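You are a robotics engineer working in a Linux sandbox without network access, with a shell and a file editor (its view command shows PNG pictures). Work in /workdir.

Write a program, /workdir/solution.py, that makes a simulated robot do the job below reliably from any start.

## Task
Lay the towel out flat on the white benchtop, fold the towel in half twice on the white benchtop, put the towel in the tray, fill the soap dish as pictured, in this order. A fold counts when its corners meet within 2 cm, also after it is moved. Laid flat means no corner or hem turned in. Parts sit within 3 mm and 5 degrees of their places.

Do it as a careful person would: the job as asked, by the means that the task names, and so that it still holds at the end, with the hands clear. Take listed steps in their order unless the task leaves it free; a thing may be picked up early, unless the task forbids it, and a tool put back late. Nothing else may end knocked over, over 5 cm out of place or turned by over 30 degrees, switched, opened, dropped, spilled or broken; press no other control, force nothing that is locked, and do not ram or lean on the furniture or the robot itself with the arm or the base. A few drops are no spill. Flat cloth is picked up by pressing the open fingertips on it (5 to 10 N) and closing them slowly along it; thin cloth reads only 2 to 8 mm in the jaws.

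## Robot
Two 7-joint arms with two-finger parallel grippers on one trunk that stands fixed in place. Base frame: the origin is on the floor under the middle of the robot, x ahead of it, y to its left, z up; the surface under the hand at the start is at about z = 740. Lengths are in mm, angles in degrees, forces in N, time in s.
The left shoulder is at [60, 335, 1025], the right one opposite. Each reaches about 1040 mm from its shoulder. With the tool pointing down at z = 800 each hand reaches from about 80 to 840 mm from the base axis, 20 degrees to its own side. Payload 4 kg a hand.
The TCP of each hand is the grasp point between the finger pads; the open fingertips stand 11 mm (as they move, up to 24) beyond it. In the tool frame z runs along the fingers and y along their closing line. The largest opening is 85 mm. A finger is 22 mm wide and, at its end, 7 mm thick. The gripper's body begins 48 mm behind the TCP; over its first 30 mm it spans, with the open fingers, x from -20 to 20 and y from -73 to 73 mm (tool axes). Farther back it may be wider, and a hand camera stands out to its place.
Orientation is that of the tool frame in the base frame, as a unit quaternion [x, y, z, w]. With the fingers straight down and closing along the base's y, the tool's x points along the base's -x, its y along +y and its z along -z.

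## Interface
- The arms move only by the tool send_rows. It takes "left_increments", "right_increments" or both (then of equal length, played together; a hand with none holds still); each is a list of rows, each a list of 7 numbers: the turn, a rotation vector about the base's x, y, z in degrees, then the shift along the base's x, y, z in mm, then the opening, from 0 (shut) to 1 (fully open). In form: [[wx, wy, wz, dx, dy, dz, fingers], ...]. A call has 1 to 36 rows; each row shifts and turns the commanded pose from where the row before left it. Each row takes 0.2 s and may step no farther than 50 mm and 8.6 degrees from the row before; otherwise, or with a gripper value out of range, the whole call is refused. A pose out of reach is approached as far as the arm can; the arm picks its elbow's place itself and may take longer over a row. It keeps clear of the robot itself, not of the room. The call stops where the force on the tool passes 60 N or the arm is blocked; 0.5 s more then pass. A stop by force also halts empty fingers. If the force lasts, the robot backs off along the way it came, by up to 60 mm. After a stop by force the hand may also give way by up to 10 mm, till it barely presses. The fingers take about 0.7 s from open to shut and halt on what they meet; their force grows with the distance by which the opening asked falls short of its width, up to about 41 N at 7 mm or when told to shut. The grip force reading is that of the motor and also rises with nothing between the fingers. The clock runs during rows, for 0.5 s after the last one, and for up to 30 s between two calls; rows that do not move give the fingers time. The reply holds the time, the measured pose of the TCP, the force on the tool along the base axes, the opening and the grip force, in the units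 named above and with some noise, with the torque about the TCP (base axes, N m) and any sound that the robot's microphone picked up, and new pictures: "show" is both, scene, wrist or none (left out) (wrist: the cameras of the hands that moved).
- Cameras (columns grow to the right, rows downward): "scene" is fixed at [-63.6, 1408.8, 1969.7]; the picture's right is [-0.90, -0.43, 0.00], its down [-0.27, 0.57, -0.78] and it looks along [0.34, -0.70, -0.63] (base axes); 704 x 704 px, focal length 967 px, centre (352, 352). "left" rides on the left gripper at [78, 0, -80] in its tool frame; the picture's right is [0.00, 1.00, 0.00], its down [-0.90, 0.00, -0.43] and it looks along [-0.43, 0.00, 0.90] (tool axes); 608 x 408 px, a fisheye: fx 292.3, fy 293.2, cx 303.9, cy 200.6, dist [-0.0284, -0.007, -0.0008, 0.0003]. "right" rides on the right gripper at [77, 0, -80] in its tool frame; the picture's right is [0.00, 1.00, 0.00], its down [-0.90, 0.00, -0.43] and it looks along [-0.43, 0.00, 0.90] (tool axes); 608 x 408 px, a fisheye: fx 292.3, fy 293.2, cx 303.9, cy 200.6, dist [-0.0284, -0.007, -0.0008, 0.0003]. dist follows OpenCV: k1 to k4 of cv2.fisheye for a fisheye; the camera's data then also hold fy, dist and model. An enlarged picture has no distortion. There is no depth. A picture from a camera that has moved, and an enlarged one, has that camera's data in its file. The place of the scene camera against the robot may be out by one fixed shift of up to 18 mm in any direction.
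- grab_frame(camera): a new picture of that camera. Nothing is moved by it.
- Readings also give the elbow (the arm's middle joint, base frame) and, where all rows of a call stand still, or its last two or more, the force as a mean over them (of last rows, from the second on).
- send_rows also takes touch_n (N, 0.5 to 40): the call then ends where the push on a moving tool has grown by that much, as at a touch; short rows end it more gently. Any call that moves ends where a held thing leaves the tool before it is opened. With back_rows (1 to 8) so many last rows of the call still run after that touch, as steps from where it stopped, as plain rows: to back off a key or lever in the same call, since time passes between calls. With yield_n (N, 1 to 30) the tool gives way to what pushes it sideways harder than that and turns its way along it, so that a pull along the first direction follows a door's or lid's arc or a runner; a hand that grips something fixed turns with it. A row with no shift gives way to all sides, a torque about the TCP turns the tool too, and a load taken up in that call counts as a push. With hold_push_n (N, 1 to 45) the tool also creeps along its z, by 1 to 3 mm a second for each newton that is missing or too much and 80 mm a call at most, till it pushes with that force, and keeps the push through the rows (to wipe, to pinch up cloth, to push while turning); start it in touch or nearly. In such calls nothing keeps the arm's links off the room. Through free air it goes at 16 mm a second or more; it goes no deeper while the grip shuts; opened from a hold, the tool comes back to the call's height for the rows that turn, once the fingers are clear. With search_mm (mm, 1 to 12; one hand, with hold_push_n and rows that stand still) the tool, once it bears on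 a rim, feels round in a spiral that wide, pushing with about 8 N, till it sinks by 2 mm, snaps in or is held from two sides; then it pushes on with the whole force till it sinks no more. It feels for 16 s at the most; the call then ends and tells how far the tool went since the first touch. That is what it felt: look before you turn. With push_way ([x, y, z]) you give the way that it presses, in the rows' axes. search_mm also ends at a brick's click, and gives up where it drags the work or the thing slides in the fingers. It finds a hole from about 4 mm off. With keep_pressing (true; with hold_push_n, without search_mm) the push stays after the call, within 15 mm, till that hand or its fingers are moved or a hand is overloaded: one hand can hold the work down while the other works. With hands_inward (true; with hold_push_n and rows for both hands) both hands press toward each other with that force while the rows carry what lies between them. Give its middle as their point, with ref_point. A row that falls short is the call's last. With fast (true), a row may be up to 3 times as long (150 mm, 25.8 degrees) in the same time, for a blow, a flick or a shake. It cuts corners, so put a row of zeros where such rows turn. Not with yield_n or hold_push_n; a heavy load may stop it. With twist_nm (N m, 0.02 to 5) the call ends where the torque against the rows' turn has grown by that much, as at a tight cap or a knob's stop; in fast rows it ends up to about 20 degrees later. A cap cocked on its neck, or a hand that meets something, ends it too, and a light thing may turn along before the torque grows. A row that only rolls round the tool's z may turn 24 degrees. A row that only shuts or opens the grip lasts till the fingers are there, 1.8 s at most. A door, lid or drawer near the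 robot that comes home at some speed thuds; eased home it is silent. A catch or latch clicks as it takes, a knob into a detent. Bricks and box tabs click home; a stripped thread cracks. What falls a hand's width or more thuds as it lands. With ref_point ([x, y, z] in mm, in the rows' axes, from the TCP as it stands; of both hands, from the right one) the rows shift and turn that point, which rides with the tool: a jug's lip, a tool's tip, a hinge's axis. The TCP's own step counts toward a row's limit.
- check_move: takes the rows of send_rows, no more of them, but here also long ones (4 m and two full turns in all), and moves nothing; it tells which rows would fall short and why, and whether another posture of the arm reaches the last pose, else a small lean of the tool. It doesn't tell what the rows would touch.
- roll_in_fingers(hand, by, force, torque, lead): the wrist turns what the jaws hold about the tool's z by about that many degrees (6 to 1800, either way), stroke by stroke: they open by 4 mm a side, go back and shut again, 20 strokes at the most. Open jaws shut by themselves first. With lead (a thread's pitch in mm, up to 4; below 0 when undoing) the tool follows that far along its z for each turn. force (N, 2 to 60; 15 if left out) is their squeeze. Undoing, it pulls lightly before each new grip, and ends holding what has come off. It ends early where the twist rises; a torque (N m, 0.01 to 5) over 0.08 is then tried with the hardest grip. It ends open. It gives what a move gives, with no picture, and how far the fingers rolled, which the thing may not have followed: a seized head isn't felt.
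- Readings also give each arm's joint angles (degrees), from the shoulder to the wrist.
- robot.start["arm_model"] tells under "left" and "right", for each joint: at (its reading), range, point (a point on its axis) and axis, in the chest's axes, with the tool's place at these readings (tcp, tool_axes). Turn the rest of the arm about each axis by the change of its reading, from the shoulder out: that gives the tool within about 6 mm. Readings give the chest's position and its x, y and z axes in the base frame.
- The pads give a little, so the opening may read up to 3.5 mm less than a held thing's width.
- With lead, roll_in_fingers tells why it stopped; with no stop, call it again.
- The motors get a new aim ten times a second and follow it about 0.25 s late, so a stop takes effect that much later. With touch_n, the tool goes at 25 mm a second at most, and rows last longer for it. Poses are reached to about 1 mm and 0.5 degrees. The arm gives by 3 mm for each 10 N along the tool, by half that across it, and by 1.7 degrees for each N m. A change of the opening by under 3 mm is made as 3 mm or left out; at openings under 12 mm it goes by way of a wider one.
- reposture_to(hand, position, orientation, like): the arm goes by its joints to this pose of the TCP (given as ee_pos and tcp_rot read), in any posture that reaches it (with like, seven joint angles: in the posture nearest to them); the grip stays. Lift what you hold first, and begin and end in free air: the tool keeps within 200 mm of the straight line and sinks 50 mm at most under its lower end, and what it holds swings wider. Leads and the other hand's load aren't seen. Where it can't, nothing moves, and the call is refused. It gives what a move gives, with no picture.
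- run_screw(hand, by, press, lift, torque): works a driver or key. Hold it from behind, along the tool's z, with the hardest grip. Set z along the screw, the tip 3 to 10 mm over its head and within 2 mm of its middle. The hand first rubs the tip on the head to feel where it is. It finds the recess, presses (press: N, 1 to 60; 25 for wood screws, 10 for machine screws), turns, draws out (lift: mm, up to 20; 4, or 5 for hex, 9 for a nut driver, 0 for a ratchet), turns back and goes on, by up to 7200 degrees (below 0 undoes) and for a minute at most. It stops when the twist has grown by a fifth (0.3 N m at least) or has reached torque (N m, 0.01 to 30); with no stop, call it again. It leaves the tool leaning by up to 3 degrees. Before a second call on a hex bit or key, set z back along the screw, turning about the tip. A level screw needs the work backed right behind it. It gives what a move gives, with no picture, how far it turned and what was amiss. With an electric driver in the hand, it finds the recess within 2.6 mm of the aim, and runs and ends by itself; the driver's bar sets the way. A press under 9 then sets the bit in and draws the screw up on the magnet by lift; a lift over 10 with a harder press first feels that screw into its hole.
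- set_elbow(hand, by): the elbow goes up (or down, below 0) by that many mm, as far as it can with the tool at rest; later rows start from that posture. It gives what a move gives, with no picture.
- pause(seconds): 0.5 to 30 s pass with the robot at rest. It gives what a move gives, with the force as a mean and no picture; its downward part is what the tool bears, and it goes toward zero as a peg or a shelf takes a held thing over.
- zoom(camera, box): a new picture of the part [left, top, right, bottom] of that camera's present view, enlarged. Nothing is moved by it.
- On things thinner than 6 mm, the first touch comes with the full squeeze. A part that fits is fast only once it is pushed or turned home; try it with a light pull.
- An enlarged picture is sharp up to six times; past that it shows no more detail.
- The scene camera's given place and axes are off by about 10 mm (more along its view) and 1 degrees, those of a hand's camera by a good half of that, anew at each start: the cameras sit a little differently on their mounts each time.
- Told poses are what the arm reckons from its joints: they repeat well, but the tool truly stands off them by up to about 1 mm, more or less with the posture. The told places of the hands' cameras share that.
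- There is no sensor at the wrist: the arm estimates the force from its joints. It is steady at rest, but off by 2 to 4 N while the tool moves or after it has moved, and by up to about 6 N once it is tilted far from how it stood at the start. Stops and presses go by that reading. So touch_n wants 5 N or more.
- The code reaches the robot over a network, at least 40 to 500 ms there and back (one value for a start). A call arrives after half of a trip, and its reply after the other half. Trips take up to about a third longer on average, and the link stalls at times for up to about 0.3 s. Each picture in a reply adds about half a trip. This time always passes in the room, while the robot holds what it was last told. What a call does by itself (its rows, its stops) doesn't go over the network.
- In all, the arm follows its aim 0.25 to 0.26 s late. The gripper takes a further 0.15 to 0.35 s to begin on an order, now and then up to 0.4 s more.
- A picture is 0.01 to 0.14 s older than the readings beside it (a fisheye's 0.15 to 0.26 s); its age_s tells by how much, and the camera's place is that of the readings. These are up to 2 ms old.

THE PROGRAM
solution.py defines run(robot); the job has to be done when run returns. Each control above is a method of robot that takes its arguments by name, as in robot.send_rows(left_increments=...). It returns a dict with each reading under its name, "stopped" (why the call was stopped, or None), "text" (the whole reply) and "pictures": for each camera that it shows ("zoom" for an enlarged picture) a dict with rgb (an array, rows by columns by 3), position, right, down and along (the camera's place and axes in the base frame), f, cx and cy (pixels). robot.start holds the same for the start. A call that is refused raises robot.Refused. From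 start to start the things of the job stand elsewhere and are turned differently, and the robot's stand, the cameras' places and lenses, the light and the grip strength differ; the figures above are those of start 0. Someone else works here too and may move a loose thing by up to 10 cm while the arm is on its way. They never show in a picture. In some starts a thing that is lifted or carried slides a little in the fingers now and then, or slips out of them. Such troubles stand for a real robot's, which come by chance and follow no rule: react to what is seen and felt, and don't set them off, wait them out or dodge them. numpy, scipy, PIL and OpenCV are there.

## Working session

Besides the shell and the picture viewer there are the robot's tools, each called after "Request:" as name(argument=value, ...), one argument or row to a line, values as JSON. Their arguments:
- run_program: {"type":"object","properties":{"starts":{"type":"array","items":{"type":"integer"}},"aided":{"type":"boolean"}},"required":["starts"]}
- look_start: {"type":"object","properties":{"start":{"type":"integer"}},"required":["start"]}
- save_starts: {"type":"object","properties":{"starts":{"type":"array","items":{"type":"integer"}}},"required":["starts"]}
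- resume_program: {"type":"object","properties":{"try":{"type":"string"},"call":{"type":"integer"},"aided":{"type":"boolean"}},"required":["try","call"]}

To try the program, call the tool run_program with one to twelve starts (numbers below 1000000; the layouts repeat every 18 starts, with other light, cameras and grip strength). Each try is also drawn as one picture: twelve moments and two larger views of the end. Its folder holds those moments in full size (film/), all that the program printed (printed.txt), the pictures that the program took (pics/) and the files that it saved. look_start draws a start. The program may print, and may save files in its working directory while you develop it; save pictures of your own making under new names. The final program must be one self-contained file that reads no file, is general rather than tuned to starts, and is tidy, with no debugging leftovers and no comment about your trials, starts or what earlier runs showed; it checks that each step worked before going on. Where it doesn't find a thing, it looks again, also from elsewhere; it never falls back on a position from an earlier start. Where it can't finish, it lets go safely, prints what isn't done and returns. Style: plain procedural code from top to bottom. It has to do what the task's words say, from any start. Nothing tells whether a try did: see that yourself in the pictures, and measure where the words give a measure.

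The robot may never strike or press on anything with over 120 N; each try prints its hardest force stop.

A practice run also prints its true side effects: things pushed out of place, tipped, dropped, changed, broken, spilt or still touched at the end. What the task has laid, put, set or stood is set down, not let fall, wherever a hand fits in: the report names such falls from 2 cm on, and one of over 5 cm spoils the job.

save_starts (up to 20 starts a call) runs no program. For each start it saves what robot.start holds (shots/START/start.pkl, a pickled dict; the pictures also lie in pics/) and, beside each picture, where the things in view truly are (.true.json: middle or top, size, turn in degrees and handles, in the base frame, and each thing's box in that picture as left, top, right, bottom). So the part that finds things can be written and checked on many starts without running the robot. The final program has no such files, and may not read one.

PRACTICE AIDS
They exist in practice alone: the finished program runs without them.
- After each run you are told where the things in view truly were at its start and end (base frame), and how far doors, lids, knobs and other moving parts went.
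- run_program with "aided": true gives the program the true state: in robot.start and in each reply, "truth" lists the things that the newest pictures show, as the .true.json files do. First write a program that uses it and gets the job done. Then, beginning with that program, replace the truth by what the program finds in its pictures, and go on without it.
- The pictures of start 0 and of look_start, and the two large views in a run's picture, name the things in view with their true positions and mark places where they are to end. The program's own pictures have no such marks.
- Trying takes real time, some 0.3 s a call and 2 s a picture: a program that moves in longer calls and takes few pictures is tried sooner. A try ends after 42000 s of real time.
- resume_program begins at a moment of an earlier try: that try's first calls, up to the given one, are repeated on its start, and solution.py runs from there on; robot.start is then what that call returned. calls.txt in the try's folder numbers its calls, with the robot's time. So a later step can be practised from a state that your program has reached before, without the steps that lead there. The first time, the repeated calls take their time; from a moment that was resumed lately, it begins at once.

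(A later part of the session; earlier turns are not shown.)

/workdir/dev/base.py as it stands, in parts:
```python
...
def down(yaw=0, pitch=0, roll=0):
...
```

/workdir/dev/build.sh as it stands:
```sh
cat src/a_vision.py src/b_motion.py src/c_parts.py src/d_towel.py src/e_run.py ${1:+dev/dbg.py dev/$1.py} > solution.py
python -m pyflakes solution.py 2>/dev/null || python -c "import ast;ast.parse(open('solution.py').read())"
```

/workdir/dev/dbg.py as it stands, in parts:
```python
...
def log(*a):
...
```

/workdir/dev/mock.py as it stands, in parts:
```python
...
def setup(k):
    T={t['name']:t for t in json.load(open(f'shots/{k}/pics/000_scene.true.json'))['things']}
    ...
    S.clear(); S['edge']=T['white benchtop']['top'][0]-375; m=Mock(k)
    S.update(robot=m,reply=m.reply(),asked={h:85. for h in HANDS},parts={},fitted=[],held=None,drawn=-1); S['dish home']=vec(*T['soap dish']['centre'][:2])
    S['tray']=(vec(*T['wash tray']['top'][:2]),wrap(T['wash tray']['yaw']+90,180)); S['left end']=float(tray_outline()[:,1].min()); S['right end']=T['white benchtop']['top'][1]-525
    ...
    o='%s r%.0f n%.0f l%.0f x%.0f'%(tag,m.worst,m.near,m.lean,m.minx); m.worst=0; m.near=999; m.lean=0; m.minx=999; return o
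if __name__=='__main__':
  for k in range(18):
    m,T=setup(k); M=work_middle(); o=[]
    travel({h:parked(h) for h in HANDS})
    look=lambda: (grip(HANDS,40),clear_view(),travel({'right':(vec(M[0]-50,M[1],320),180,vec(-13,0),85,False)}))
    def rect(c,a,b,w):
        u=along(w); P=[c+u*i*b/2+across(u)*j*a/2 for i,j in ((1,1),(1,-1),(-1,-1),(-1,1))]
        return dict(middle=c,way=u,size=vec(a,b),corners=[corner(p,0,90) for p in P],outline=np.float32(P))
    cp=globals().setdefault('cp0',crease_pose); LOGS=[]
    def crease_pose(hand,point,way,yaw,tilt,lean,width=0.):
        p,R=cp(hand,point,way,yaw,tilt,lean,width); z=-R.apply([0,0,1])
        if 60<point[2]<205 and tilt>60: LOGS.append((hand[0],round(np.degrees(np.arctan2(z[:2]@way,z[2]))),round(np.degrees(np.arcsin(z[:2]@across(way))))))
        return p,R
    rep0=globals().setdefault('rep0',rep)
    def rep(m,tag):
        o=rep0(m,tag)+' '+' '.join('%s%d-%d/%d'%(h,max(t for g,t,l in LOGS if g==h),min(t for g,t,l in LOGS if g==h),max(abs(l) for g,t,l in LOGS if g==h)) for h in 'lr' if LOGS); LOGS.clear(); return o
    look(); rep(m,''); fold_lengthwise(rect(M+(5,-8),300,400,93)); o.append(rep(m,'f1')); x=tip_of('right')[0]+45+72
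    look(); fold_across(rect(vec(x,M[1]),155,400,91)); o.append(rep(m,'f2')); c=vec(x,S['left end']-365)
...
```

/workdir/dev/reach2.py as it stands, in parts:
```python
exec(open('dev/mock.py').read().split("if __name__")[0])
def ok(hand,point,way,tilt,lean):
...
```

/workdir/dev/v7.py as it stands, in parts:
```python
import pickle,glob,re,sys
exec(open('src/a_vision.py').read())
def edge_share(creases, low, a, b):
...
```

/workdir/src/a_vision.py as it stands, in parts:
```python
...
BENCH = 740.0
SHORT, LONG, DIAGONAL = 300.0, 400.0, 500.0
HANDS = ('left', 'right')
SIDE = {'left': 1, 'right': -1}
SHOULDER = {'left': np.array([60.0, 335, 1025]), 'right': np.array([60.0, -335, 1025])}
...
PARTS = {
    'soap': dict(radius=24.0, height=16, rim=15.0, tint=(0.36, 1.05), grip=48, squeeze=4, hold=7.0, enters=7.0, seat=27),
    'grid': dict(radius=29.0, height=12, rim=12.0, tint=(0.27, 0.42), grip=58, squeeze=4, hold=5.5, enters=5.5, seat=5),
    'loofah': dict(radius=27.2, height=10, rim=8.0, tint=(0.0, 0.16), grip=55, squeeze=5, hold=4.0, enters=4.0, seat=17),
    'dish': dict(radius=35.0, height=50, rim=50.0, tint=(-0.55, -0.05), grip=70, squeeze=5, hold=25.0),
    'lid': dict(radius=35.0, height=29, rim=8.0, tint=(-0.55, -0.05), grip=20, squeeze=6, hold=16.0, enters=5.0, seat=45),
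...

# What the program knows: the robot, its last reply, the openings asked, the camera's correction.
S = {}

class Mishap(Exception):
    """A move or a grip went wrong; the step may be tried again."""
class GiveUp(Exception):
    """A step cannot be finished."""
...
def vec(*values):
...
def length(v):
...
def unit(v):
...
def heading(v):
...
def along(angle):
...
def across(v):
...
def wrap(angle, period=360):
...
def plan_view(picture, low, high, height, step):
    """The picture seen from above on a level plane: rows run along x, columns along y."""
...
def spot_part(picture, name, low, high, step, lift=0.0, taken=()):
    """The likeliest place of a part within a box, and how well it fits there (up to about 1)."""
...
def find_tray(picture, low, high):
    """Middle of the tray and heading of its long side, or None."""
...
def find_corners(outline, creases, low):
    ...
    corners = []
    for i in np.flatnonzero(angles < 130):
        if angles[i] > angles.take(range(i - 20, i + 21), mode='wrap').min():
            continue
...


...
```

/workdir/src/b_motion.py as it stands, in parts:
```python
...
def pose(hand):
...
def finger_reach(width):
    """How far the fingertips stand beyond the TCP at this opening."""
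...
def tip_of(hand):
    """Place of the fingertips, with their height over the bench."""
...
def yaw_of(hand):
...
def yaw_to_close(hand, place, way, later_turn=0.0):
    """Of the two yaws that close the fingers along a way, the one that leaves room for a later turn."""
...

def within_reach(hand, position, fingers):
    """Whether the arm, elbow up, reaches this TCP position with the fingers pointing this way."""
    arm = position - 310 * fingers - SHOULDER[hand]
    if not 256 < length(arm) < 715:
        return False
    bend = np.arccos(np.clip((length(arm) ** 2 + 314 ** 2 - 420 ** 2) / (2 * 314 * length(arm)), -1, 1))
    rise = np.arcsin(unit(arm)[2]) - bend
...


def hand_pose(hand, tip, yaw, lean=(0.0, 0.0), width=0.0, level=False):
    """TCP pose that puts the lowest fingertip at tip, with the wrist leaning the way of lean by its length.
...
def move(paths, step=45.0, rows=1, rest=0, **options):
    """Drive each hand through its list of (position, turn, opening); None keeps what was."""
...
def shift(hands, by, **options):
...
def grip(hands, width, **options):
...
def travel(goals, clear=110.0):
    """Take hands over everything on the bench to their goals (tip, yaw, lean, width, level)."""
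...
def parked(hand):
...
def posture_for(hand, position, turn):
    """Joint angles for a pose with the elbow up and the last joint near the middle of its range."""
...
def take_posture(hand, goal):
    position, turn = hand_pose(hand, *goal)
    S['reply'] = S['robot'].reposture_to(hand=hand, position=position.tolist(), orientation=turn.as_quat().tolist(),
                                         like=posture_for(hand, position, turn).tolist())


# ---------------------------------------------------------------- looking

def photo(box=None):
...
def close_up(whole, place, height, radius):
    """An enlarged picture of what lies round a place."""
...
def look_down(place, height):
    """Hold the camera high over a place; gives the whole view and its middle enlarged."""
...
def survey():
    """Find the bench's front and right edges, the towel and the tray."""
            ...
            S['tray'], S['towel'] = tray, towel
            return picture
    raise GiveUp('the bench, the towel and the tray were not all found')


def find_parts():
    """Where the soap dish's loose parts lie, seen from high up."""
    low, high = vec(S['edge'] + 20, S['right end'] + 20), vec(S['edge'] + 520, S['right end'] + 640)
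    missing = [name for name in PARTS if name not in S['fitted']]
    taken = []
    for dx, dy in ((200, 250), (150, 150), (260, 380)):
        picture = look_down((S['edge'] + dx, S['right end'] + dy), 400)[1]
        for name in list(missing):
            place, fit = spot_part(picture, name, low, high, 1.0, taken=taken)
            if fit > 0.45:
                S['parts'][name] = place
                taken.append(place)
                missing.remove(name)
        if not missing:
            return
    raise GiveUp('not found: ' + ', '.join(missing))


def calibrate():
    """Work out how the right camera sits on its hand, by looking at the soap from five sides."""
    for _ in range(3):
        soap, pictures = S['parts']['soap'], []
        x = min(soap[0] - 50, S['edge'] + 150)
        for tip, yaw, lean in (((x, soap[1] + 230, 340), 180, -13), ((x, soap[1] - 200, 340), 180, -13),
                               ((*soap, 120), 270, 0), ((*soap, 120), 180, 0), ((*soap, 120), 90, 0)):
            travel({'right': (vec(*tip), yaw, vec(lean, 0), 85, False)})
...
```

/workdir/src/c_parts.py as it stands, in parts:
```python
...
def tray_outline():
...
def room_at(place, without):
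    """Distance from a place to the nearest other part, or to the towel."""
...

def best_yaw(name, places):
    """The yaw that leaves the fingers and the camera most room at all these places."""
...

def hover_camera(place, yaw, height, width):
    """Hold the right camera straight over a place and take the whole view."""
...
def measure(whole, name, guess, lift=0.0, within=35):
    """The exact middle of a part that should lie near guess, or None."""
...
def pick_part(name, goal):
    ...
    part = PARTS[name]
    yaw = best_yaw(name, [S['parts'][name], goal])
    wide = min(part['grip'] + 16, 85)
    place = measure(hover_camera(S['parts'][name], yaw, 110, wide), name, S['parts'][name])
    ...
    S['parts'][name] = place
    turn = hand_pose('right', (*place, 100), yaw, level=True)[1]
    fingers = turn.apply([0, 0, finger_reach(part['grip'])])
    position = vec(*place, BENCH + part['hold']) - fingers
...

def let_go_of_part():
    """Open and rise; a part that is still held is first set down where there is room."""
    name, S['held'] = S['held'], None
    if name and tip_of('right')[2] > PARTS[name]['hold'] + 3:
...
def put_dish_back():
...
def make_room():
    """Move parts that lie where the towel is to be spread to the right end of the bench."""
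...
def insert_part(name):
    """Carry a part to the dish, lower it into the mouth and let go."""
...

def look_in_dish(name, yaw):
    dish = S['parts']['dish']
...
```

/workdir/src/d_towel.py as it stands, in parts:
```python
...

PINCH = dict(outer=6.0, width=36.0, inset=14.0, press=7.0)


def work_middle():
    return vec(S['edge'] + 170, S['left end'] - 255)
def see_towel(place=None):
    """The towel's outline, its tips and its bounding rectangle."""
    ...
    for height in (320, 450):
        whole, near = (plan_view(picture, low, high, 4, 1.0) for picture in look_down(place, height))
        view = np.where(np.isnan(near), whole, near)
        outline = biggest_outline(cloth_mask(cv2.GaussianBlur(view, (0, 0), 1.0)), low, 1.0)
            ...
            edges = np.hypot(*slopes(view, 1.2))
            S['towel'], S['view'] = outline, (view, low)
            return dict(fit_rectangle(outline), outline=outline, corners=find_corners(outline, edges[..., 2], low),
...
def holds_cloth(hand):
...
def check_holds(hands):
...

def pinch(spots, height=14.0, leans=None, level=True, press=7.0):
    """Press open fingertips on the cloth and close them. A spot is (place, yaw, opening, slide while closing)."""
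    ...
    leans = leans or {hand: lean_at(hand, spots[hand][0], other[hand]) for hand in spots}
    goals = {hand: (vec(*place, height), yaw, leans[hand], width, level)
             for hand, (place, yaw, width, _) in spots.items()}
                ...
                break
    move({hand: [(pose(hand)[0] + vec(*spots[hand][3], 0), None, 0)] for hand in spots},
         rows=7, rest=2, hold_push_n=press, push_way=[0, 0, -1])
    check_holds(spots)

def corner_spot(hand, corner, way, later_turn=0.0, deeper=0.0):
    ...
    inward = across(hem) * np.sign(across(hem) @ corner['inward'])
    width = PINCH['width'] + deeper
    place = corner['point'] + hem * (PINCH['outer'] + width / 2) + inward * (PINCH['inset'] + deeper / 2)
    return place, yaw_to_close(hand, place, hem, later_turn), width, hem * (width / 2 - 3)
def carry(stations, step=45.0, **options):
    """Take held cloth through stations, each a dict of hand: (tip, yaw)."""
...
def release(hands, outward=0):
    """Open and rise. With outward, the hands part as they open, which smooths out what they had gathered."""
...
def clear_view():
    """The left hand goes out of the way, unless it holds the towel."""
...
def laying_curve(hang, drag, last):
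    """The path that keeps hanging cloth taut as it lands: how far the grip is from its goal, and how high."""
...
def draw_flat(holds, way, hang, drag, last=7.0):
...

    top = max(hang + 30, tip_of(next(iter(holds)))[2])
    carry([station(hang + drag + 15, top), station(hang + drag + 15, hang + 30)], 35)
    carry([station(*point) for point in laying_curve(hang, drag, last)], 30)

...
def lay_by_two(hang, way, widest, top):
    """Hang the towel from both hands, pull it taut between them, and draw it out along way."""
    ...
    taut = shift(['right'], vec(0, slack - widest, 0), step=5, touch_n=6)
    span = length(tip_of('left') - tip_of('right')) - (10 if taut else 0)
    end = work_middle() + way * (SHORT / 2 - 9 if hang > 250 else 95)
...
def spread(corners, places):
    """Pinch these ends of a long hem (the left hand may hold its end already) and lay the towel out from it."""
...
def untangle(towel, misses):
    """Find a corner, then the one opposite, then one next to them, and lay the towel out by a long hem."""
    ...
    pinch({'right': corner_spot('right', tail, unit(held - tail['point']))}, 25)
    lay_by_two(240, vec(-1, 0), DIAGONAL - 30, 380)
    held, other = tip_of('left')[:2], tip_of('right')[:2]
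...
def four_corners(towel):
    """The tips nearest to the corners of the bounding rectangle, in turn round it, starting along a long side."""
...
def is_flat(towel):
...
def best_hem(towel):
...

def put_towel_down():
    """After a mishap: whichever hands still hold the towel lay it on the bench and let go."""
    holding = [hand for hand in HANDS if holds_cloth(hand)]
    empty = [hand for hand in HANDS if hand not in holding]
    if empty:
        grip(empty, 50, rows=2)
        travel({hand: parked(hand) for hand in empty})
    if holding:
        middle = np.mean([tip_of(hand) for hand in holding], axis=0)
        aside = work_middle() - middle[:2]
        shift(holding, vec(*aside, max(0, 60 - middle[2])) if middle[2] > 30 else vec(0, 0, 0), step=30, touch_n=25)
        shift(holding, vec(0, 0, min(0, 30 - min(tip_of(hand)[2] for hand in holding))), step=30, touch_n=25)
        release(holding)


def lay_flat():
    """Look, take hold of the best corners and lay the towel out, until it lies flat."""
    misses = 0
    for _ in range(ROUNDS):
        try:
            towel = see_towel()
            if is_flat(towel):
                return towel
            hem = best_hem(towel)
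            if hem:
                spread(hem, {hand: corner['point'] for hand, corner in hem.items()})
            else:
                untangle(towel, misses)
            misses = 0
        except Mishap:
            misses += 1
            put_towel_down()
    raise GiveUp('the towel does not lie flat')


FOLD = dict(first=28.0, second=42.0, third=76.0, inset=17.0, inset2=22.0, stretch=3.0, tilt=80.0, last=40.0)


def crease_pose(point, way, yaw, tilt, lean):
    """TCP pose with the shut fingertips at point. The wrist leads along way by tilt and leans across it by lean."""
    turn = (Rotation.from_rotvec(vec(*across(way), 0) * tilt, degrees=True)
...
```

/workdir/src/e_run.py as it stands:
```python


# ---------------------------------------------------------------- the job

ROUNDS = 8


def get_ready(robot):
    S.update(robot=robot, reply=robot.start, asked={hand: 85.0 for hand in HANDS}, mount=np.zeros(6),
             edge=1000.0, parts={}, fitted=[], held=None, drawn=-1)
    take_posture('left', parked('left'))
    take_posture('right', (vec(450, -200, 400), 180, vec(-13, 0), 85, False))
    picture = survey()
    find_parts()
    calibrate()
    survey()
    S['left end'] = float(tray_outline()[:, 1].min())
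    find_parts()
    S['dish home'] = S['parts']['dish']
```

```bash
cd /workdir; cp src/d_towel.py dev/d_towel_026.py; python - <<'E'
s=open('src/d_towel.py').read()
head=s[:s.index('def put_towel_down')]
def rep(s,a,b):
    assert s.count(a)==1,(a,s.count(a))
    return s.replace(a,b)
head=rep(head,"PINCH = dict(outer=6.0, width=36.0, inset=14.0, press=7.0)\n\n\n","")
head=rep(head,"def pinch(spots, height=14.0, leans=None, level=True, press=7.0):","def pinch(spots, height=14.0, leans=None):")
head=rep(head,"leans[hand], width, level)","leans[hand], width, True)")
head=rep(head,"""    move({hand: [(pose(hand)[0] + vec(*spots[hand][3], 0), None, 0)] for hand in spots},
         rows=7, rest=2, hold_push_n=press, push_way=[0, 0, -1])
""","""    shut = {hand: [(pose(hand)[0] + vec(*spots[hand][3], 0), None, 0)] for hand in spots}
    if move(shut, rows=7, rest=2, hold_push_n=7, push_way=DOWN):
        grip(spots, 0, rows=2, rest=2)
""")
head=rep(head,"width = PINCH['width'] + deeper\n    place = corner['point'] + hem * (PINCH['outer'] + width / 2) + inward * (PINCH['inset'] + deeper / 2)",
 "width = PINCH + deeper\n    place = corner['point'] + hem * (6 + width / 2) + inward * (INSET + deeper / 2)")
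head=head.replace("PINCH['width']","PINCH").replace("PINCH['inset']","INSET")
head=rep(head,"    top = max(hang + 30, tip_of(next(iter(holds)))[2])\n    carry([station(hang + drag + 15, top), station(hang + drag + 15, hang + 30)], 35)\n",
 "    carry([station(hang + drag + 15, hang + 55), station(hang + drag + 15, hang + 30)], 35)\n")
head=rep(head,"lay_by_two(240, vec(-1, 0), DIAGONAL - 30, 380)","lay_by_two(240, vec(-1, 0), DIAGONAL - 48, 380)")
head=rep(head,"- (10 if taut else 0)","- (14 if taut else 0)")
tail='''def put_towel_down():
    """After a mishap: whichever hands still hold the towel lay it on the bench and let go."""
    holding = [hand for hand in HANDS if holds_cloth(hand)]
    empty = [hand for hand in HANDS if hand not in holding]
    if empty:
        grip(empty, 50, rows=2)
        travel({hand: parked(hand) for hand in empty})
    if holding:
        middle = np.mean([tip_of(hand) for hand in holding], axis=0)
        if middle[2] > 30 or middle[1] > S['left end']:
            shift(holding, vec(0, 0, max(0, 120 - middle[2])), step=30, touch_n=25)
            shift(holding, vec(*(work_middle() - middle[:2]), 0), step=30, touch_n=25)
            shift(holding, vec(0, 0, 30 - min(tip_of(hand)[2] for hand in holding)), step=30, touch_n=25)
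        release(holding)
    for hand in HANDS:
        travel({hand: parked(hand)})
        take_posture(hand, parked(hand))


# ---------------------------------------------------------------- folding

FOLD = dict(bias=3.0, short=44.0, aside=2.0, tilt=65.0, spread=26.0)


def crease_pose(point, way, yaw, lean, tilt):
    """TCP pose with the shut fingertips at point. The wrist leans across way by lean and leads along it by tilt."""
    turn = (Rotation.from_rotvec(vec(*across(way), 0) * tilt, degrees=True)
            * Rotation.from_rotvec(vec(*way, 0) * -lean, degrees=True)
            * Rotation.from_euler('yz', [180, heading(way) + yaw], degrees=True))
    return point + [0, 0, BENCH + tilt / 6.5] - turn.apply([0, 0, finger_reach(0)]), turn


def take_crease(way):
    """Note how the hands hold a crease that is to be drawn along way. Gives the crease's middle."""
    middle = (tip_of('left') + tip_of('right'))[:2] / 2
    S['crease'] = {hand: ((tip_of(hand)[:2] - middle) @ across(way),
                          90 + 180 * round(wrap(yaw_of(hand) - heading(way) - 90) / 180),
                          np.degrees(np.arcsin(pose(hand)[1].apply([0, 0, -1])[:2] @ across(way)))) for hand in HANDS}
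    return middle


def carry_crease(stations, way, step):
    """Move both hands with the crease they hold. A station is its middle, its height and the share of TILTS."""
    move({hand: [(*crease_pose(vec(*(place + across(way) * aside), height), way, yaw, lean, share * TILTS[hand]), None)
                 for place, height, share in stations] for hand, (aside, yaw, lean) in S['crease'].items()}, step)
    check_holds(HANDS)


def line_end(towel, start, way):
    """Where a line from a point on the towel leaves its outline."""
    points = start + np.arange(0, 420.0)[:, None] * way
    return ([start] + [p for p in points if cv2.pointPolygonTest(towel['outline'], tuple(map(float, p)), False) > 0])[-1]


def folding_leans(middle):
    """The hands' leans for folding a strip that lies here, and by how much the arms then stay within reach."""
    def margin(leans):
        poses = [(hand, *crease_pose(vec(*(middle + (-53 * SIDE[hand], y)), 10), vec(0, -1), 90, leans[hand], tilt))
                 for hand in HANDS for y, tilt in ((175, 0), (-156, TILTS[hand]))]
        return min(reach_margin(hand, position, turn.apply([0, 0, 1])) for hand, position, turn in poses)

    choices = [{'right': far, 'left': far - apart} for apart in (FOLD['spread'] + 8, FOLD['spread']) for far in (6, 10, 3, 0, -3)]
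    leans = max(choices, key=lambda leans: min(margin(leans), 12))
    return leans, margin(leans)


def folding_place():
    """Where the strip is to lie: near the front edge and the tray, as far as both arms reach it."""
    places = [vec(S['edge'] + 92 + dx, S['left end'] - 220 - dy) for dy in range(0, 100, 10) for dx in range(0, 80, 10)]
    return max(places, key=lambda place: min(folding_leans(place)[1], 6))


def fold_lengthwise(towel):
    """Pinch both ends of the long middle line, so that the halves hang together, and lay them down."""
    a, b, c, d = (corner['point'] for corner in four_corners(towel))
    line = unit(a + d - b - c) * np.sign((a + d - b - c)[1])
    middle = (a + b + c + d) / 4 - across(line) * FOLD['bias']
    places = {hand: line_end(towel, middle, SIDE[hand] * line) - SIDE[hand] * line * 17 for hand in HANDS}
    pinch({hand: (place, yaw_to_close(hand, place, across(line), 90 - heading(line)), 28, vec(0, 0))
           for hand, place in places.items()})
    carry_crease([(take_crease(across(line)), SHORT / 2 + 35, 0)], across(line), 20)
    way, hang, drag = vec(-1, 0), SHORT / 2 - 12, 40
    end = folding_place() + way * 63
    carry_crease([(end - way * (hang + drag), hang + 55, 0)], way, 35)
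    carry_crease([(end - way * back, height, 0) for back, height in laying_curve(hang, drag, 7)], way, 25)
    move({hand: [(pose(hand)[0] + vec(*way * 12, 0), None, 40)] for hand in HANDS}, rows=5, rest=1)
    shift(HANDS, vec(*way * 8, 60), step=20)


def fold_across(towel):
    """Pinch the strip's left end and turn it over onto the right end.

    The right hand, at the loose corners, leans far over as it lands: that keeps its two layers level with each other.
    """
    way = -towel['way'] * np.sign(towel['way'][1])
    outward = {hand: -SIDE[hand] * across(way) for hand in HANDS}
    sides = {hand: line_end(towel, towel['middle'] - way * 165, outward[hand]) - outward[hand] * 22 for hand in HANDS}
    leans = folding_leans(towel['middle'])[0]
    pinch({hand: (line_end(towel, sides[hand], -way) + way * 25, 270 + heading(way), 42, way * 16) for hand in HANDS},
          20, {hand: across(way) * leans[hand] for hand in HANDS})
    start = take_crease(way)
    corners = [line_end(towel, towel['middle'] + way * 165, outward[hand]) for hand in HANDS]
    end = np.mean([line_end(towel, corner - outward[hand] * 22, way) for hand, corner in zip(HANDS, corners)], axis=0)
    end += across(way) * FOLD['aside'] - way * FOLD['short']
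    carry_crease([(start + way * 15, 45, 0), (start + (end - start) * 0.25, 110, 0),
                  (start + (end - start) * 0.55, 160, 0.3)], way, 25)
    carry_crease([(end - way * 70, 100, 0.8), (end - way * 15, 40, 1), (end, 20, 1)], way, 20)
    move({hand: [(pose(hand)[0] + [0, 0, TILTS[hand] / 5], None, 38)] for hand in HANDS}, rows=5, rest=1)
    move({hand: [(pose(hand)[0] - pose(hand)[1].apply([0, 0, 60]) + [0, 0, 15], None, None)] for hand in HANDS}, 12)
    move({hand: [(pose(hand)[0] + vec(-40, 40 * SIDE[hand], 60), None, None)] for hand in HANDS})
    S['loose'] = unit(way + across(way))


def press_on(hand, place, yaw, width):
    travel({hand: (vec(*place, 40), yaw, vec(0, 0), width, True)}, clear=75)
    if not shift([hand], vec(0, 0, -44), step=5, touch_n=6):
        raise Mishap(f'the {hand} hand feels nothing under it')


def slide_towel(place, way, by, turn=0.0):
    """Press on the towel at a place, with the fingers open along way, and slide it over the bench."""
    press_on('right', place, yaw_to_close('right', place, way, turn), 70)
    position, rotation = pose('right')
    move({'right': [(position + vec(*by, 0), Rotation.from_euler('z', turn, degrees=True) * rotation, None)]},
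         step=10, rows=int(abs(turn) / 3) + 1, hold_push_n=5, push_way=DOWN)
    shift(['right'], vec(0, 0, 80), step=20)


def sweep(hand, first, last, press, slide):
    """Press on the cloth while the jaws go from one opening to another and the hand slides along."""
    here = pose(hand)[0]
    path = [(here + vec(*slide * share, finger_reach(width) - finger_reach(first)), None, width)
            for share, width in np.linspace((0, first), (1, last), 15)[1:]]
    if move({hand: path}, rest=2, hold_push_n=press, push_way=DOWN):
        grip([hand], last, rows=3, rest=2)


def loose_corner(towel):
    """The corner of the twice folded towel where its four corners lie, and the ways of its long and short side there."""
    ways = [way * np.sign(way @ S['loose']) for way in (towel['way'], across(towel['way']))]
    return towel['middle'] + ways[0] * towel['size'][1] / 2 + ways[1] * towel['size'][0] / 2, *ways


def see_tray():
    """Look at the tray, and at the towel in or beside it."""
    towel = see_towel(S['tray'][0] - (60, 180))
    S['tray'] = find_tray(S['picture'], S['tray'][0] - 300, S['tray'][0] + 300) or S['tray']
    return towel


def put_in_tray(towel):
    """Gather all four layers beside their corners, draw the towel into the tray and spread the gather out again."""
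    corner, lengthwise, crosswise = loose_corner(towel)
    way = unit(lengthwise + crosswise)
    place = corner - way * 78
    beyond = length(place - SHOULDER['left'][:2]) - 700
    if beyond > 0:
        slide_towel(place, way, vec(0, 1.4 * beyond + 25))
        return
    bearing = S['tray'][1]
    goal_way = along(bearing + wrap(heading(way) - heading(lengthwise)))
    end = S['tray'][0] + along(bearing) * 98 + across(along(bearing)) * 76 * np.sign(across(lengthwise) @ way) - goal_way * 45
    turn = wrap(heading(goal_way) - heading(way))
    yaw = yaw_to_close('left', place, way, turn)
    travel({'right': parked('right')})
    press_on('left', place, yaw, 85)
    sweep('left', 85, 0, 8, vec(0, 0))
    check_holds(['left'])
    S['loose'], S['towel at'] = goal_way, 'tray'

    def station(place, height, share=1):
        return (*hand_pose('left', vec(*place, height), yaw + turn * share), None)

    start = end - goal_way * 150
    move({'left': [station(place - way * back, height, 0) for back, height in ((10, 60), (60, 140), (100, 245))]
          + [station((place - way * 100 + start) / 2, 255, 0.5), station(start, 250)]}, 25)
    check_holds(['left'])
    move({'left': [station(end + goal_way * (18 - back), height + 14) for back, height in laying_curve(150, 12, 40)]}, 20)
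    move({'left': [station(end + goal_way * 8, 40), station(end, 32)]}, 10)
    shift(['left'], vec(0, 0, -28), step=5, touch_n=6)
    sweep('left', 16, 85, 5, goal_way * -33)
    shift(['left'], vec(0, 0, 110), step=20)


def has_size(towel, shortest, longest):
    """Whether the towel's outline is a well filled rectangle with sides between these."""
    return (np.all(shortest < towel['size']) and np.all(towel['size'] < longest)
            and cv2.contourArea(towel['outline']) > 0.85 * np.prod(towel['size']))


def lies_in_tray(towel):
    middle, bearing = S['tray']
    reach = np.abs((towel['outline'] - middle) @ np.c_[along(bearing), across(along(bearing))]).max(0)
    return np.all(reach < (134, 109))


def put_towel_away():
    """Look at the towel and do the step that it is ready for. A step that went wrong leads back to laying it flat."""
    folds, misses = 0, 0
    for _ in range(ROUNDS):
        try:
            towel = see_tray() if S['towel at'] == 'tray' else see_towel()
            if folds == 2 and has_size(towel, (148, 195), (176, 222)):
                if lies_in_tray(towel):
                    return
                if S['towel at'] == 'bench':
                    see_tray()
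                put_in_tray(towel)
            elif folds >= 1 and has_size(towel, (150, 390), (170, 410)):
                skew = wrap(90 - heading(towel['way']), 180)
                if abs(skew) > 12 or length(towel['middle'] - folding_place()) > 25:
                    slide_towel(towel['middle'], towel['way'], folding_place() - towel['middle'], skew)
                else:
                    folds = 2
                    fold_across(towel)
            elif is_flat(towel):
                folds = 1
                fold_lengthwise(towel)
            else:
                folds, S['towel at'] = 0, 'bench'
                hem = best_hem(towel)
                if hem:
                    spread(hem, {hand: corner['point'] for hand, corner in hem.items()})
                else:
                    untangle(towel, misses)
            misses = 0
        except Mishap:
            misses += 1
            put_towel_down()
    raise GiveUp('the towel is not folded and in the tray')
'''
head=rep(head,"""        whole, near = (plan_view(picture, low, high, 4, 1.0) for picture in look_down(place, height))
""","""        pictures = look_down(place, height)
        whole, near = (plan_view(picture, low, high, 4, 1.0) for picture in pictures)
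""")
head=rep(head,"S['towel'], S['view'] = outline, (view, low)","S['towel'], S['picture'], S['view'] = outline, pictures[0], (view, low)")
open('src/d_towel.py','w').write(head+tail)

a=open('src/a_vision.py').read()
a=rep(a,"HANDS = ('left', 'right')\n","PINCH, INSET = 36.0, 14.0  # The opening for pinching a corner, and how far inside the hem.\nTILTS = {'left': 10.0, 'right': 65.0}  # How far the wrists lead as the second fold lands.\nROUNDS = 30\nDOWN = [0, 0, -1]\nHANDS = ('left', 'right')\n")
open('src/a_vision.py','w').write(a)

b=open('src/b_motion.py').read()
b=rep(b,'''def within_reach(hand, position, fingers):
    """Whether the arm, elbow up, reaches this TCP position with the fingers pointing this way."""
    arm = position - 310 * fingers - SHOULDER[hand]
    if not 256 < length(arm) < 715:
        return False
''','''def reach_margin(hand, position, fingers):
    """By how much the wrist is neither too near the shoulder nor too far from it."""
    arm = length(position - 310 * fingers - SHOULDER[hand])
    return min(arm - 256, 715 - arm)


def within_reach(hand, position, fingers):
    """Whether the arm, elbow up, reaches this TCP position with the fingers pointing this way."""
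    if reach_margin(hand, position, fingers) < 0:
        return False
    arm = position - 310 * fingers - SHOULDER[hand]
''')
b=rep(b,'''    S['reply'] = S['robot'].reposture_to(hand=hand, position=position.tolist(), orientation=turn.as_quat().tolist(),
                                         like=posture_for(hand, position, turn).tolist())
''','''    try:
        S['reply'] = S['robot'].reposture_to(hand=hand, position=position.tolist(), orientation=turn.as_quat().tolist(),
                                             like=posture_for(hand, position, turn).tolist())
    except S['robot'].Refused:
        travel({hand: goal})
''')
i=b.index('def find_parts'); j=b.index('def calibrate')
b=b[:i]+'''def find_parts():
    """Where the soap dish's loose parts lie, seen from high up. Those not seen are looked for from elsewhere."""
    low, high = vec(S['edge'] + 20, S['right end'] + 20), vec(S['edge'] + 520, S['right end'] + 640)
    wanted, found = [name for name in PARTS if name not in S['fitted']], {}

    def search(picture, names):
        places, total = dict(found), 0.0
        for name in names:
            place, fit = spot_part(picture, name, low, high, 1.0, taken=places.values())
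            if fit > 0.45:
                places[name], total = place, total + fit
        return total, places

    for dx, dy in ((200, 250), (150, 150), (260, 380), (330, 200)):
        picture = look_down((S['edge'] + dx, S['right end'] + dy), 400)[1]
        for names in (('soap', 'grid', 'loofah'), ('dish', 'lid')):
            names = [name for name in names if name in wanted and name not in found]
            found = max((search(picture, order) for order in (names, names[::-1])), key=lambda result: result[0])[1]
        if len(found) == len(wanted):
            S['parts'] = found
            return
    raise GiveUp('not found: ' + ', '.join(name for name in wanted if name not in found))


'''+b[j:]
open('src/b_motion.py','w').write(b)

c=open('src/c_parts.py').read()
i=c.index('def best_yaw'); j=c.index('def hover_camera')
c=c[:i]+'''def best_grip(name, places):
    """The yaw and turn that reach all these places and leave the fingers and the camera most room."""
    def merit(yaw, turn):
        fingers = turn.apply([0, 0, 1])
        if not all(within_reach('right', vec(*place, BENCH + z), fingers) for place in places for z in (30, 120)):
            return -1000
        out = PARTS[name]['grip'] / 2 + 14
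        room = min(room_at(place + sign * out * along(yaw + 90), name) for place in places for sign in (1, -1))
        camera = max(place[0] - 100 * along(yaw)[0] for place in places) - S['edge']
        return min(room, 28) - 0.2 * max(0, camera - 380) - 57 * length(fingers[:2]) - abs(yaw - 180) / 100

    return max(((yaw, hand_pose('right', (*place, height), yaw, level=True)[1]) for yaw in range(75, 286, 15)
                for place in places for height in (0, 110)), key=lambda choice: merit(*choice))


'''+c[j:]
c=rep(c,"    yaw = best_yaw(name, [S['parts'][name], goal])\n","    yaw, turn = best_grip(name, [S['parts'][name], goal])\n")
c=rep(c,"    turn = hand_pose('right', (*place, 100), yaw, level=True)[1]\n","")
c=rep(c,"""    let_go_of_part()
    return yaw
""","""    let_go_of_part()
""")
i=c.index('def look_in_dish')
c=c[:i]+'''def sits_in_dish(name):
    """Whether the part is seen in its seat: it hides what lay below it, and its rim is round the dish's middle."""
    dish, part = S['parts']['dish'], PARTS[name]
    whole = hover_camera(dish, 180, 130, 85)
    picture = close_up(whole, dish, 50, 70)
    if name != 'lid':
        dish = measure(whole, 'dish', dish, within=12)
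        if dish is None:
            return False
    if name == 'grid':
        return np.nanmedian(plan_view(picture, dish - 14, dish + 14, part['seat'] + part['rim'], 0.5)[..., 1]) > 0.035
    place, fit = spot_part(picture, name, dish - 10, dish + 10, 0.7, part['seat'])
    return fit > 0.42 and length(place - dish) < 7


def fit_part(name):
    for _ in range(6):
        try:
            insert_part(name)
        except Mishap:
            let_go_of_part()
        if sits_in_dish(name):
            S['fitted'].append(name)
            del S['parts'][name]
            return
        find_parts()
    raise GiveUp(f'the {name} could not be put in')
'''
open('src/c_parts.py','w').write(c)

open('src/e_run.py','w').write('''

# ---------------------------------------------------------------- the job

def get_ready():
    take_posture('left', parked('left'))
    take_posture('right', (vec(450, -200, 400), 180, vec(-13, 0), 85, False))
    survey()
    find_parts()
    calibrate()
    survey()
    S['left end'] = float(tray_outline()[:, 1].min())
    find_parts()
    S['dish home'] = S['parts']['dish']


def stand_clear():
    """Set down whatever is still held and take the hands away."""
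    try:
        if S['held']:
            let_go_of_part()
        if any(holds_cloth(hand) for hand in HANDS):
            put_towel_down()
        travel({hand: parked(hand) for hand in HANDS})
    except (Mishap, S['robot'].Refused) as trouble:
        print('The hands could not be taken clear:', trouble)


def run(robot):
    S.clear()
    S.update({'robot': robot, 'reply': robot.start, 'asked': {hand: 85.0 for hand in HANDS}, 'mount': np.zeros(6),
              'edge': 1000.0, 'parts': {}, 'fitted': [], 'held': None, 'drawn': -1, 'towel at': 'bench'})
    to_do = ['towel', *FILLING]
    try:
        get_ready()
        make_room()
        put_towel_away()
        to_do.remove('towel')
        put_dish_back()
        for name in FILLING:
            fit_part(name)
            to_do.remove(name)
    except (GiveUp, Mishap, robot.Refused) as trouble:
        print(f"Stopped: {trouble}. Not in place: {', '.join(to_do)}.")
    stand_clear()
''')
a=open('src/a_vision.py').read()
a=rep(a,"\n# What the program knows","FILLING = ('grid', 'loofah', 'soap', 'lid')\n\n# What the program knows")
open('src/a_vision.py','w').write(a)
E
sed -i 's/^            return picture$/            return/' src/b_motion.py
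sh dev/build.sh; ls runs/013_start8/pics | sed -n 60,75p; cat dev/v7.py | head -30
```

```text
087_right.png
088_zoom.json
088_zoom.png
097_right.json
097_right.png
098_zoom.json
098_zoom.png
101_right.json
101_right.png
102_zoom.json
102_zoom.png
113_right.json
113_right.png
114_zoom.json
114_zoom.png
116_right.json
import pickle,glob,re,sys
exec(open('src/a_vision.py').read())
def edge_share(creases, low, a, b):
    way = unit(b - a)
    points = a + np.arange(40, length(b - a) - 110, 4)[:, None, None] * way + np.arange(-14, 15)[:, None] * across(way)
    cells = np.clip((points - low).astype(int), 0, np.array(creases.shape) - 1)
    return np.clip(creases[cells[..., 0], cells[..., 1]].max(1) / 0.04, 0, 1).mean()
ims=[]
for f in sorted(glob.glob('runs/01[01]_start*/v*.pkl')):
    d=pickle.load(open(f,'rb'))
    if not d['holds'] or d['left'][2]>20: continue
    view=d['view'].astype(np.float32); low=d['low']
    o=biggest_outline(cloth_mask(cv2.GaussianBlur(view,(0,0),1.)),low,1.)
    cr=np.hypot(*(s[...,2] for s in slopes(view,1.2))); C=find_corners(o,cr,low); held=d['left'][:2]
    tail=max(C,key=lambda c:length(c['point']-held))['point']
    tips=[c for c in C if c['sure']>.25 and c['point'][0]>held[0]+110]
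    if len(tips)<2: continue
    both=np.maximum(cr,np.hypot(*(s[...,0] for s in slopes(view,1.2))))
    im=cv2.imread(f.replace('pkl','jpg')); H,W=view.shape[:2]
    px=lambda p:(int(W-1-(p[1]-low[1]))-130,int(H-1-(p[0]-low[0])))
    for c in tips:
        e=max((held,tail),key=lambda q:length(q-c['point'])); s=edge_share(both,low,c['point'],e)
        cv2.putText(im,'%.2f'%s,(px(c['point'])[0]-40,px(c['point'])[1]-30),0,1.1,(0,0,0),3); cv2.line(im,px(c['point']),px(e),(255,255,0),1)
    ims.append(cv2.resize(im[170:,30:],None,fx=.42,fy=.42,interpolation=cv2.INTER_AREA))
print(len(ims)); ims=[cv2.resize(i,ims[0].shape[1::-1]) for i in ims]
while len(ims)%5: ims.append(ims[0]*0)
cv2.imwrite('view/m.png',np.vstack([np.hstack(ims[i:i+5]) for i in range(0,len(ims),5)]))
```

```bash
cd /workdir; python - <<'E'
s=open('src/a_vision.py').read()
a="""    for i in np.flatnonzero(angles < 130):
        if angles[i] > angles.take"""
b="""    for i in np.argsort(angles):
        if angles[i] > 130 and corners:
            break
        if angles[i] > angles.take"""
assert a in s
open('src/a_vision.py','w').write(s.replace(a,b))
E
cat > dev/pics.py <<'E'
import json,glob,re,os,sys,pickle
exec(open('src/a_vision.py').read())
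def load(f):
    d=json.load(open(f[:-4]+'.json')); d['rgb']=cv2.imread(f)[...,::-1]; d['position']=vec(*d['position'])
    n=int(os.path.basename(f)[:3]); w=d
    while 'dist' not in w:
        n-=1; g=os.path.dirname(f)+'/%03d_right.json'%n
        if os.path.exists(g): w=json.load(open(g))
    r,dn,al=(vec(*w[k]) for k in ('right','down','along'))
    d['tool']=Rotation.from_matrix(np.c_[-0.9026*dn-0.4305*al,r,-0.4305*dn+0.9026*al]); return d
def prime(run):
    L=open(run+'/log.txt').read()
    S['mount']=np.zeros(6); S['white']=vec(0,0)
    p=load(sorted(glob.glob(run+'/pics/*_right.png'))[1])
    S['white']=np.nanmedian(plan_view(p,(450,-400),(750,400),0,4.0)[...,:2],axis=(0,1))
    S['mount']=vec(*eval(re.findall(r'fit_mount  -> \((\(.*?\))',L)[-1])); return L
E
cat > dev/v8.py <<'E'
exec(open('dev/pics.py').read())
for run in sorted(glob.glob('runs/013_*')):
    L=prime(run); looks=re.findall(r'look_in_dish \((\w+),\d+\) -> \(\(.*?\),\((\(.*?\))',L)
    if not looks: continue
    dish=vec(*eval(looks[min(1,len(looks)-1)][1])); row=[]
    for f in sorted(glob.glob(run+'/pics/*_zoom.png')):
        d=json.load(open(f[:-4]+'.json'))
        if length(vec(*d['position'][:2])-dish)<16 and 905<d['position'][2]<990 and int(os.path.basename(f)[:3])>110:
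            p=load(f); v=plan_view(p,dish-16,dish+16,17,0.5)
            if np.isnan(v).any(): continue
            g=cv2.GaussianBlur(v[...,2],(0,0),2)
            row.append('%s z%d t%.2f,%.2f sd%.2f L%.2f S%.2f D%.2f'%(os.path.basename(f)[:3],d['position'][2],*np.median(v,axis=(0,1))[:2],(g-cv2.GaussianBlur(g,(0,0),10)).std(),*[spot_part(p,n,dish-10,dish+10,0.7,PARTS[n]['seat'])[1] for n in ('loofah','soap','lid')]))
    print(run); print('\n'.join(row))
E
python dev/v8.py
```

```text
runs/013_start1
206 z926 t-0.10,-0.03 sd0.19 L0.00 S0.00 D0.41
218 z960 t0.03,0.11 sd0.20 L0.46 S0.09 D0.36
227 z925 t0.03,0.11 sd0.21 L0.52 S0.10 D0.37
239 z961 t-0.00,0.11 sd0.02 L0.63 S0.12 D0.43
248 z929 t-0.00,0.11 sd0.02 L0.62 S0.13 D0.45
260 z961 t0.28,0.76 sd0.02 L0.05 S0.66 D0.00
270 z940 t0.28,0.75 sd0.02 L0.05 S0.64 D0.00
281 z960 t-0.43,-0.05 sd0.08 L0.00 S0.00 D0.62
runs/013_start10
212 z926 t-0.23,-0.03 sd0.05 L0.00 S0.00 D0.44
224 z962 t0.04,0.11 sd0.09 L0.51 S0.10 D0.41
233 z925 t0.04,0.11 sd0.11 L0.52 S0.10 D0.41
245 z962 t0.02,0.11 sd0.02 L0.66 S0.14 D0.50
254 z929 t0.02,0.11 sd0.02 L0.66 S0.16 D0.49
266 z961 t0.28,0.73 sd0.01 L0.04 S0.70 D0.00
275 z942 t0.28,0.72 sd0.01 L0.04 S0.72 D0.00
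287 z961 t-0.50,-0.04 sd0.10 L0.00 S0.00 D0.62
runs/013_start11
279 z925 t-0.21,-0.03 sd0.08 L0.00 S0.00 D0.31
290 z961 t0.09,0.12 sd0.11 L0.44 S0.10 D0.34
311 z925 t0.07,0.11 sd0.14 L0.51 S0.10 D0.33
323 z961 t0.01,0.11 sd0.02 L0.65 S0.13 D0.40
332 z929 t0.01,0.11 sd0.02 L0.64 S0.13 D0.38
344 z961 t0.29,0.72 sd0.02 L0.06 S0.58 D0.00
354 z942 t0.29,0.73 sd0.02 L0.05 S0.66 D0.00
365 z961 t-0.51,-0.04 sd0.10 L0.00 S0.00 D0.62
runs/013_start15
160 z925 t-0.05,-0.03 sd0.19 L0.00 S0.00 D0.35
171 z961 t0.04,0.10 sd0.25 L0.50 S0.09 D0.26
181 z925 t0.04,0.11 sd0.23 L0.61 S0.11 D0.24
193 z960 t0.02,0.11 sd0.02 L0.65 S0.15 D0.32
203 z930 t0.03,0.12 sd0.02 L0.67 S0.15 D0.29
226 z929 t0.02,0.12 sd0.02 L0.67 S0.16 D0.36
237 z961 t0.26,0.69 sd0.01 L0.04 S0.63 D0.00
247 z941 t0.26,0.70 sd0.01 L0.03 S0.66 D0.00
259 z961 t-0.34,-0.04 sd0.14 L0.00 S0.00 D0.53
runs/013_start2
205 z925 t-0.21,-0.06 sd0.13 L0.00 S0.00 D0.33
217 z962 t0.01,0.08 sd0.13 L0.41 S0.07 D0.36
227 z926 t0.01,0.08 sd0.14 L0.52 S0.07 D0.32
238 z961 t-0.01,0.08 sd0.02 L0.60 S0.08 D0.41
248 z929 t-0.01,0.08 sd0.02 L0.68 S0.10 D0.38
259 z960 t0.26,0.70 sd0.02 L0.07 S0.67 D0.00
269 z940 t0.26,0.69 sd0.03 L0.08 S0.62 D0.00
280 z961 t-0.54,-0.07 sd0.08 L0.00 S0.00 D0.66
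runs/013_start3
282 z926 t-0.14,-0.07 sd0.18 L0.00 S0.00 D0.35
294 z961 t0.03,0.07 sd0.19 L0.40 S0.07 D0.34
303 z926 t0.02,0.07 sd0.18 L0.54 S0.09 D0.32
314 z961 t-0.02,0.07 sd0.02 L0.64 S0.08 D0.41
324 z930 t-0.02,0.08 sd0.02 L0.68 S0.09 D0.40
335 z962 t0.25,0.68 sd0.01 L0.06 S0.60 D0.00
344 z942 t0.25,0.65 sd0.01 L0.04 S0.62 D0.00
356 z961 t-0.42,-0.08 sd0.10 L0.00 S0.00 D0.61
runs/013_start4
281 z927 t-0.20,-0.04 sd0.15 L0.00 S0.00 D0.32
292 z961 t0.04,0.09 sd0.20 L0.49 S0.08 D0.29
301 z925 t0.06,0.11 sd0.21 L0.57 S0.10 D0.21
313 z960 t0.02,0.11 sd0.02 L0.67 S0.14 D0.34
322 z929 t0.02,0.10 sd0.02 L0.68 S0.14 D0.32
334 z961 t0.28,0.70 sd0.01 L0.04 S0.59 D0.00
343 z942 t0.28,0.68 sd0.01 L0.04 S0.61 D0.00
354 z961 t-0.47,-0.04 sd0.10 L0.00 S0.00 D0.66
runs/013_start5
255 z925 t-0.31,-0.04 sd0.13 L0.00 S0.00 D0.39
266 z961 t0.05,0.12 sd0.15 L0.44 S0.09 D0.23
276 z925 t0.06,0.12 sd0.18 L0.54 S0.11 D0.22
287 z962 t0.03,0.11 sd0.02 L0.71 S0.17 D0.38
297 z930 t0.03,0.11 sd0.02 L0.77 S0.18 D0.35
308 z961 t0.27,0.70 sd0.01 L0.00 S0.64 D0.00
318 z941 t0.27,0.71 sd0.01 L0.01 S0.61 D0.00
329 z961 t-0.45,-0.03 sd0.11 L0.00 S0.00 D0.66
runs/013_start7
264 z925 t-0.27,-0.03 sd0.18 L0.00 S0.00 D0.35
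275 z961 t0.04,0.09 sd0.21 L0.40 S0.08 D0.28
284 z925 t0.04,0.10 sd0.21 L0.47 S0.11 D0.29
296 z961 t0.02,0.12 sd0.02 L0.64 S0.14 D0.37
305 z929 t0.02,0.12 sd0.02 L0.70 S0.15 D0.39
317 z961 t0.29,0.73 sd0.02 L0.02 S0.66 D0.00
runs/013_start8
194 z925 t-0.10,-0.03 sd0.18 L0.00 S0.00 D0.44
205 z960 t0.05,0.10 sd0.18 L0.45 S0.09 D0.29
runs/013_start9
311 z926 t-0.10,-0.03 sd0.19 L0.00 S0.00 D0.36
323 z960 t0.04,0.10 sd0.22 L0.52 S0.09 D0.17
332 z922 t0.05,0.10 sd0.21 L0.57 S0.11 D0.20
354 z926 t0.05,0.11 sd0.22 L0.58 S0.10 D0.20
366 z961 t0.03,0.12 sd0.02 L0.68 S0.16 D0.32
375 z929 t0.03,0.12 sd0.02 L0.69 S0.17 D0.29
386 z961 t0.26,0.69 sd0.01 L0.05 S0.67 D0.00
396 z941 t0.26,0.70 sd0.01 L0.02 S0.67 D0.00
407 z962 t-0.40,-0.04 sd0.12 L0.00 S0.00 D0.66
```

```bash
cd /workdir; sed -i 's/(g-cv2.GaussianBlur(g,(0,0),10)).std()/10*np.median(np.abs(g-cv2.GaussianBlur(g,(0,0),6)))/' dev/v8.py; python dev/v8.py | grep "z96" | awk '{split($3,a,","); if (a[2]>0.03 && a[2]<0.3) printf "%s ", $4}'; echo
python - <<'E'
c=open('src/c_parts.py').read()
i=c.index('def sits_in_dish'); j=c.index('def fit_part')
c=c[:i]+'''def sits_in_dish(name):
    """Whether the part is seen in its seat: by its rim round the dish's middle, and the grid by its slats."""
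    dish = S['parts']['dish']
    picture = close_up(hover_camera(dish, 180, 130, 85), dish, 50, 70)
    dish, fit = spot_part(picture, 'lid' if name == 'lid' else 'dish', dish - 12, dish + 12, 0.7,
                          PARTS['lid']['seat'] * (name == 'lid'))
    if name == 'lid':
        return fit > 0.42 and length(dish - S['parts']['dish']) < 8
    patch = np.nan_to_num(plan_view(picture, dish - 16, dish + 16, 17, 0.5))
    slats = np.median(np.abs(cv2.GaussianBlur(patch[..., 2], (0, 0), 2) - cv2.GaussianBlur(patch[..., 2], (0, 0), 6.3)))
    if name == 'grid':
        return fit > 0.2 and slats > 0.02 and np.median(patch[..., 1]) > 0.025
    return slats < 0.02 and spot_part(picture, name, dish - 8, dish + 8, 0.7, PARTS[name]['seat'])[1] > 0.42


'''+c[j:]
open('src/c_parts.py','w').write(c)
m=open('dev/mock.py').read()
m=m[:m.index("if __name__")].replace("S.update(robot=m,","S['towel at']='bench'; S.update(robot=m,")+'''if __name__=='__main__':
  for k in range(18):
    m,T=setup(k); M=work_middle(); o=[]
    travel({h:parked(h) for h in HANDS})
    look=lambda: (grip(HANDS,40),clear_view(),travel({'right':(vec(M[0]-50,M[1],320),180,vec(-13,0),85,False)}))
    def rect(c,a,b,w):
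        u=along(w); P=[c+u*i*b/2+across(u)*j*a/2 for i,j in ((1,1),(1,-1),(-1,-1),(-1,1))]
        return dict(middle=c,way=u,size=vec(a,b),corners=[corner(p,0,90) for p in P],outline=np.float32(P))
    look(); rep(m,''); fold_lengthwise(rect(M+(5,-8),300,400,93)); o.append(rep(m,'f1')); P=folding_place(); l,mg=folding_leans(P)
    o.append('dx%d dy%d %s m%d'%(P[0]-S['edge']-92,S['left end']-220-P[1],list(l.values()),mg))
    look(); rep(m,''); fold_across(rect(P,155,400,91)); o.append(rep(m,'f2')); c=P-(0,98)
    look(); rep(m,''); put_in_tray(rect(c,158,205,92))
    if S['towel at']=='bench':
        o.append('slid'); c=c+(0,1.4*(length(c+(79,-102)-78*unit(vec(1,-1))-SHOULDER['left'][:2])-700)+25); look(); put_in_tray(rect(c,158,205,92))
    o.append(rep(m,S['towel at']))
    print(k,' | '.join(o),int(m.t))
'''
open('dev/mock.py','w').write(m)
E
python dev/mock.py
```

```text
sd1.18 sd0.10 sd0.46 sd0.10 sd0.58 sd0.09 sd1.51 sd0.09 sd0.63 sd0.10 sd0.92 sd0.11 sd1.02 sd0.10 sd0.90 sd0.10 sd1.27 sd0.10 sd1.01 sd1.23 sd0.10 
0 f1 r601 n365 l13 x330 | dx0 dy0 [6, -20.0] m15 | f2 r700 n120 l65 x243 | tray r691 n447 l13 x330 91
1 f1 r680 n366 l13 x330 | dx0 dy0 [0, -34.0] m16 | f2 r707 n123 l65 x208 | slid | tray r688 n486 l13 x330 102
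2 f1 r588 n366 l13 x330 | dx0 dy0 [6, -28.0] m45 | f2 r675 n123 l65 x143 | tray r705 n352 l13 x330 91
3 f1 r638 n365 l13 x330 | dx0 dy0 [6, -28.0] m21 | f2 r705 n123 l65 x193 | slid | tray r695 n427 l13 x330 102
4 f1 r529 n364 l13 x294 | dx10 dy0 [10, -16.0] m7 | f2 r643 n120 l65 x180 | tray r627 n408 l13 x323 90
5 f1 r524 n366 l13 x234 | dx0 dy0 [6, -20.0] m13 | f2 r664 n120 l65 x93 | tray r646 n345 l13 x269 91
6 f1 r611 n366 l13 x330 | dx0 dy0 [6, -28.0] m34 | f2 r676 n123 l65 x193 | tray r695 n416 l13 x330 91
7 f1 r607 n365 l13 x330 | dx0 dy30 [3, -23.0] m7 | f2 r708 n120 l65 x224 | tray r715 n473 l13 x330 91
8 f1 r601 n364 l13 x330 | dx0 dy0 [6, -20.0] m15 | f2 r700 n120 l65 x243 | tray r669 n447 l13 x330 91
9 f1 r626 n365 l13 x330 | dx10 dy60 [0, -26.0] m8 | f2 r705 n120 l65 x215 | tray r691 n479 l13 x330 92
10 f1 r556 n365 l13 x330 | dx0 dy0 [10, -16.0] m21 | f2 r685 n120 l65 x220 | tray r634 n437 l13 x330 90
11 f1 r555 n365 l13 x330 | dx0 dy0 [10, -16.0] m16 | f2 r692 n120 l65 x220 | tray r627 n445 l13 x330 90
12 f1 r601 n365 l13 x330 | dx0 dy0 [6, -28.0] m27 | f2 r703 n123 l65 x143 | slid | tray r686 n374 l13 x330 101
13 f1 r602 n365 l13 x330 | dx0 dy0 [6, -28.0] m25 | f2 r704 n123 l65 x143 | slid | tray r685 n375 l13 x330 101
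14 f1 r534 n365 l13 x284 | dx0 dy0 [6, -20.0] m13 | f2 r649 n120 l65 x143 | tray r650 n373 l13 x319 91
15 f1 r603 n365 l13 x330 | dx0 dy70 [10, -16.0] m8 | f2 r701 n120 l65 x220 | tray r617 n458 l13 x330 92
16 f1 r534 n364 l13 x273 | dx70 dy10 [10, -16.0] m7 | f2 r657 n120 l65 x190 | tray r625 n419 l13 x273 90
17 f1 r598 n365 l13 x330 | dx0 dy0 [6, -28.0] m32 | f2 r697 n123 l65 x143 | slid | tray r686 n373 l13 x330 101
```

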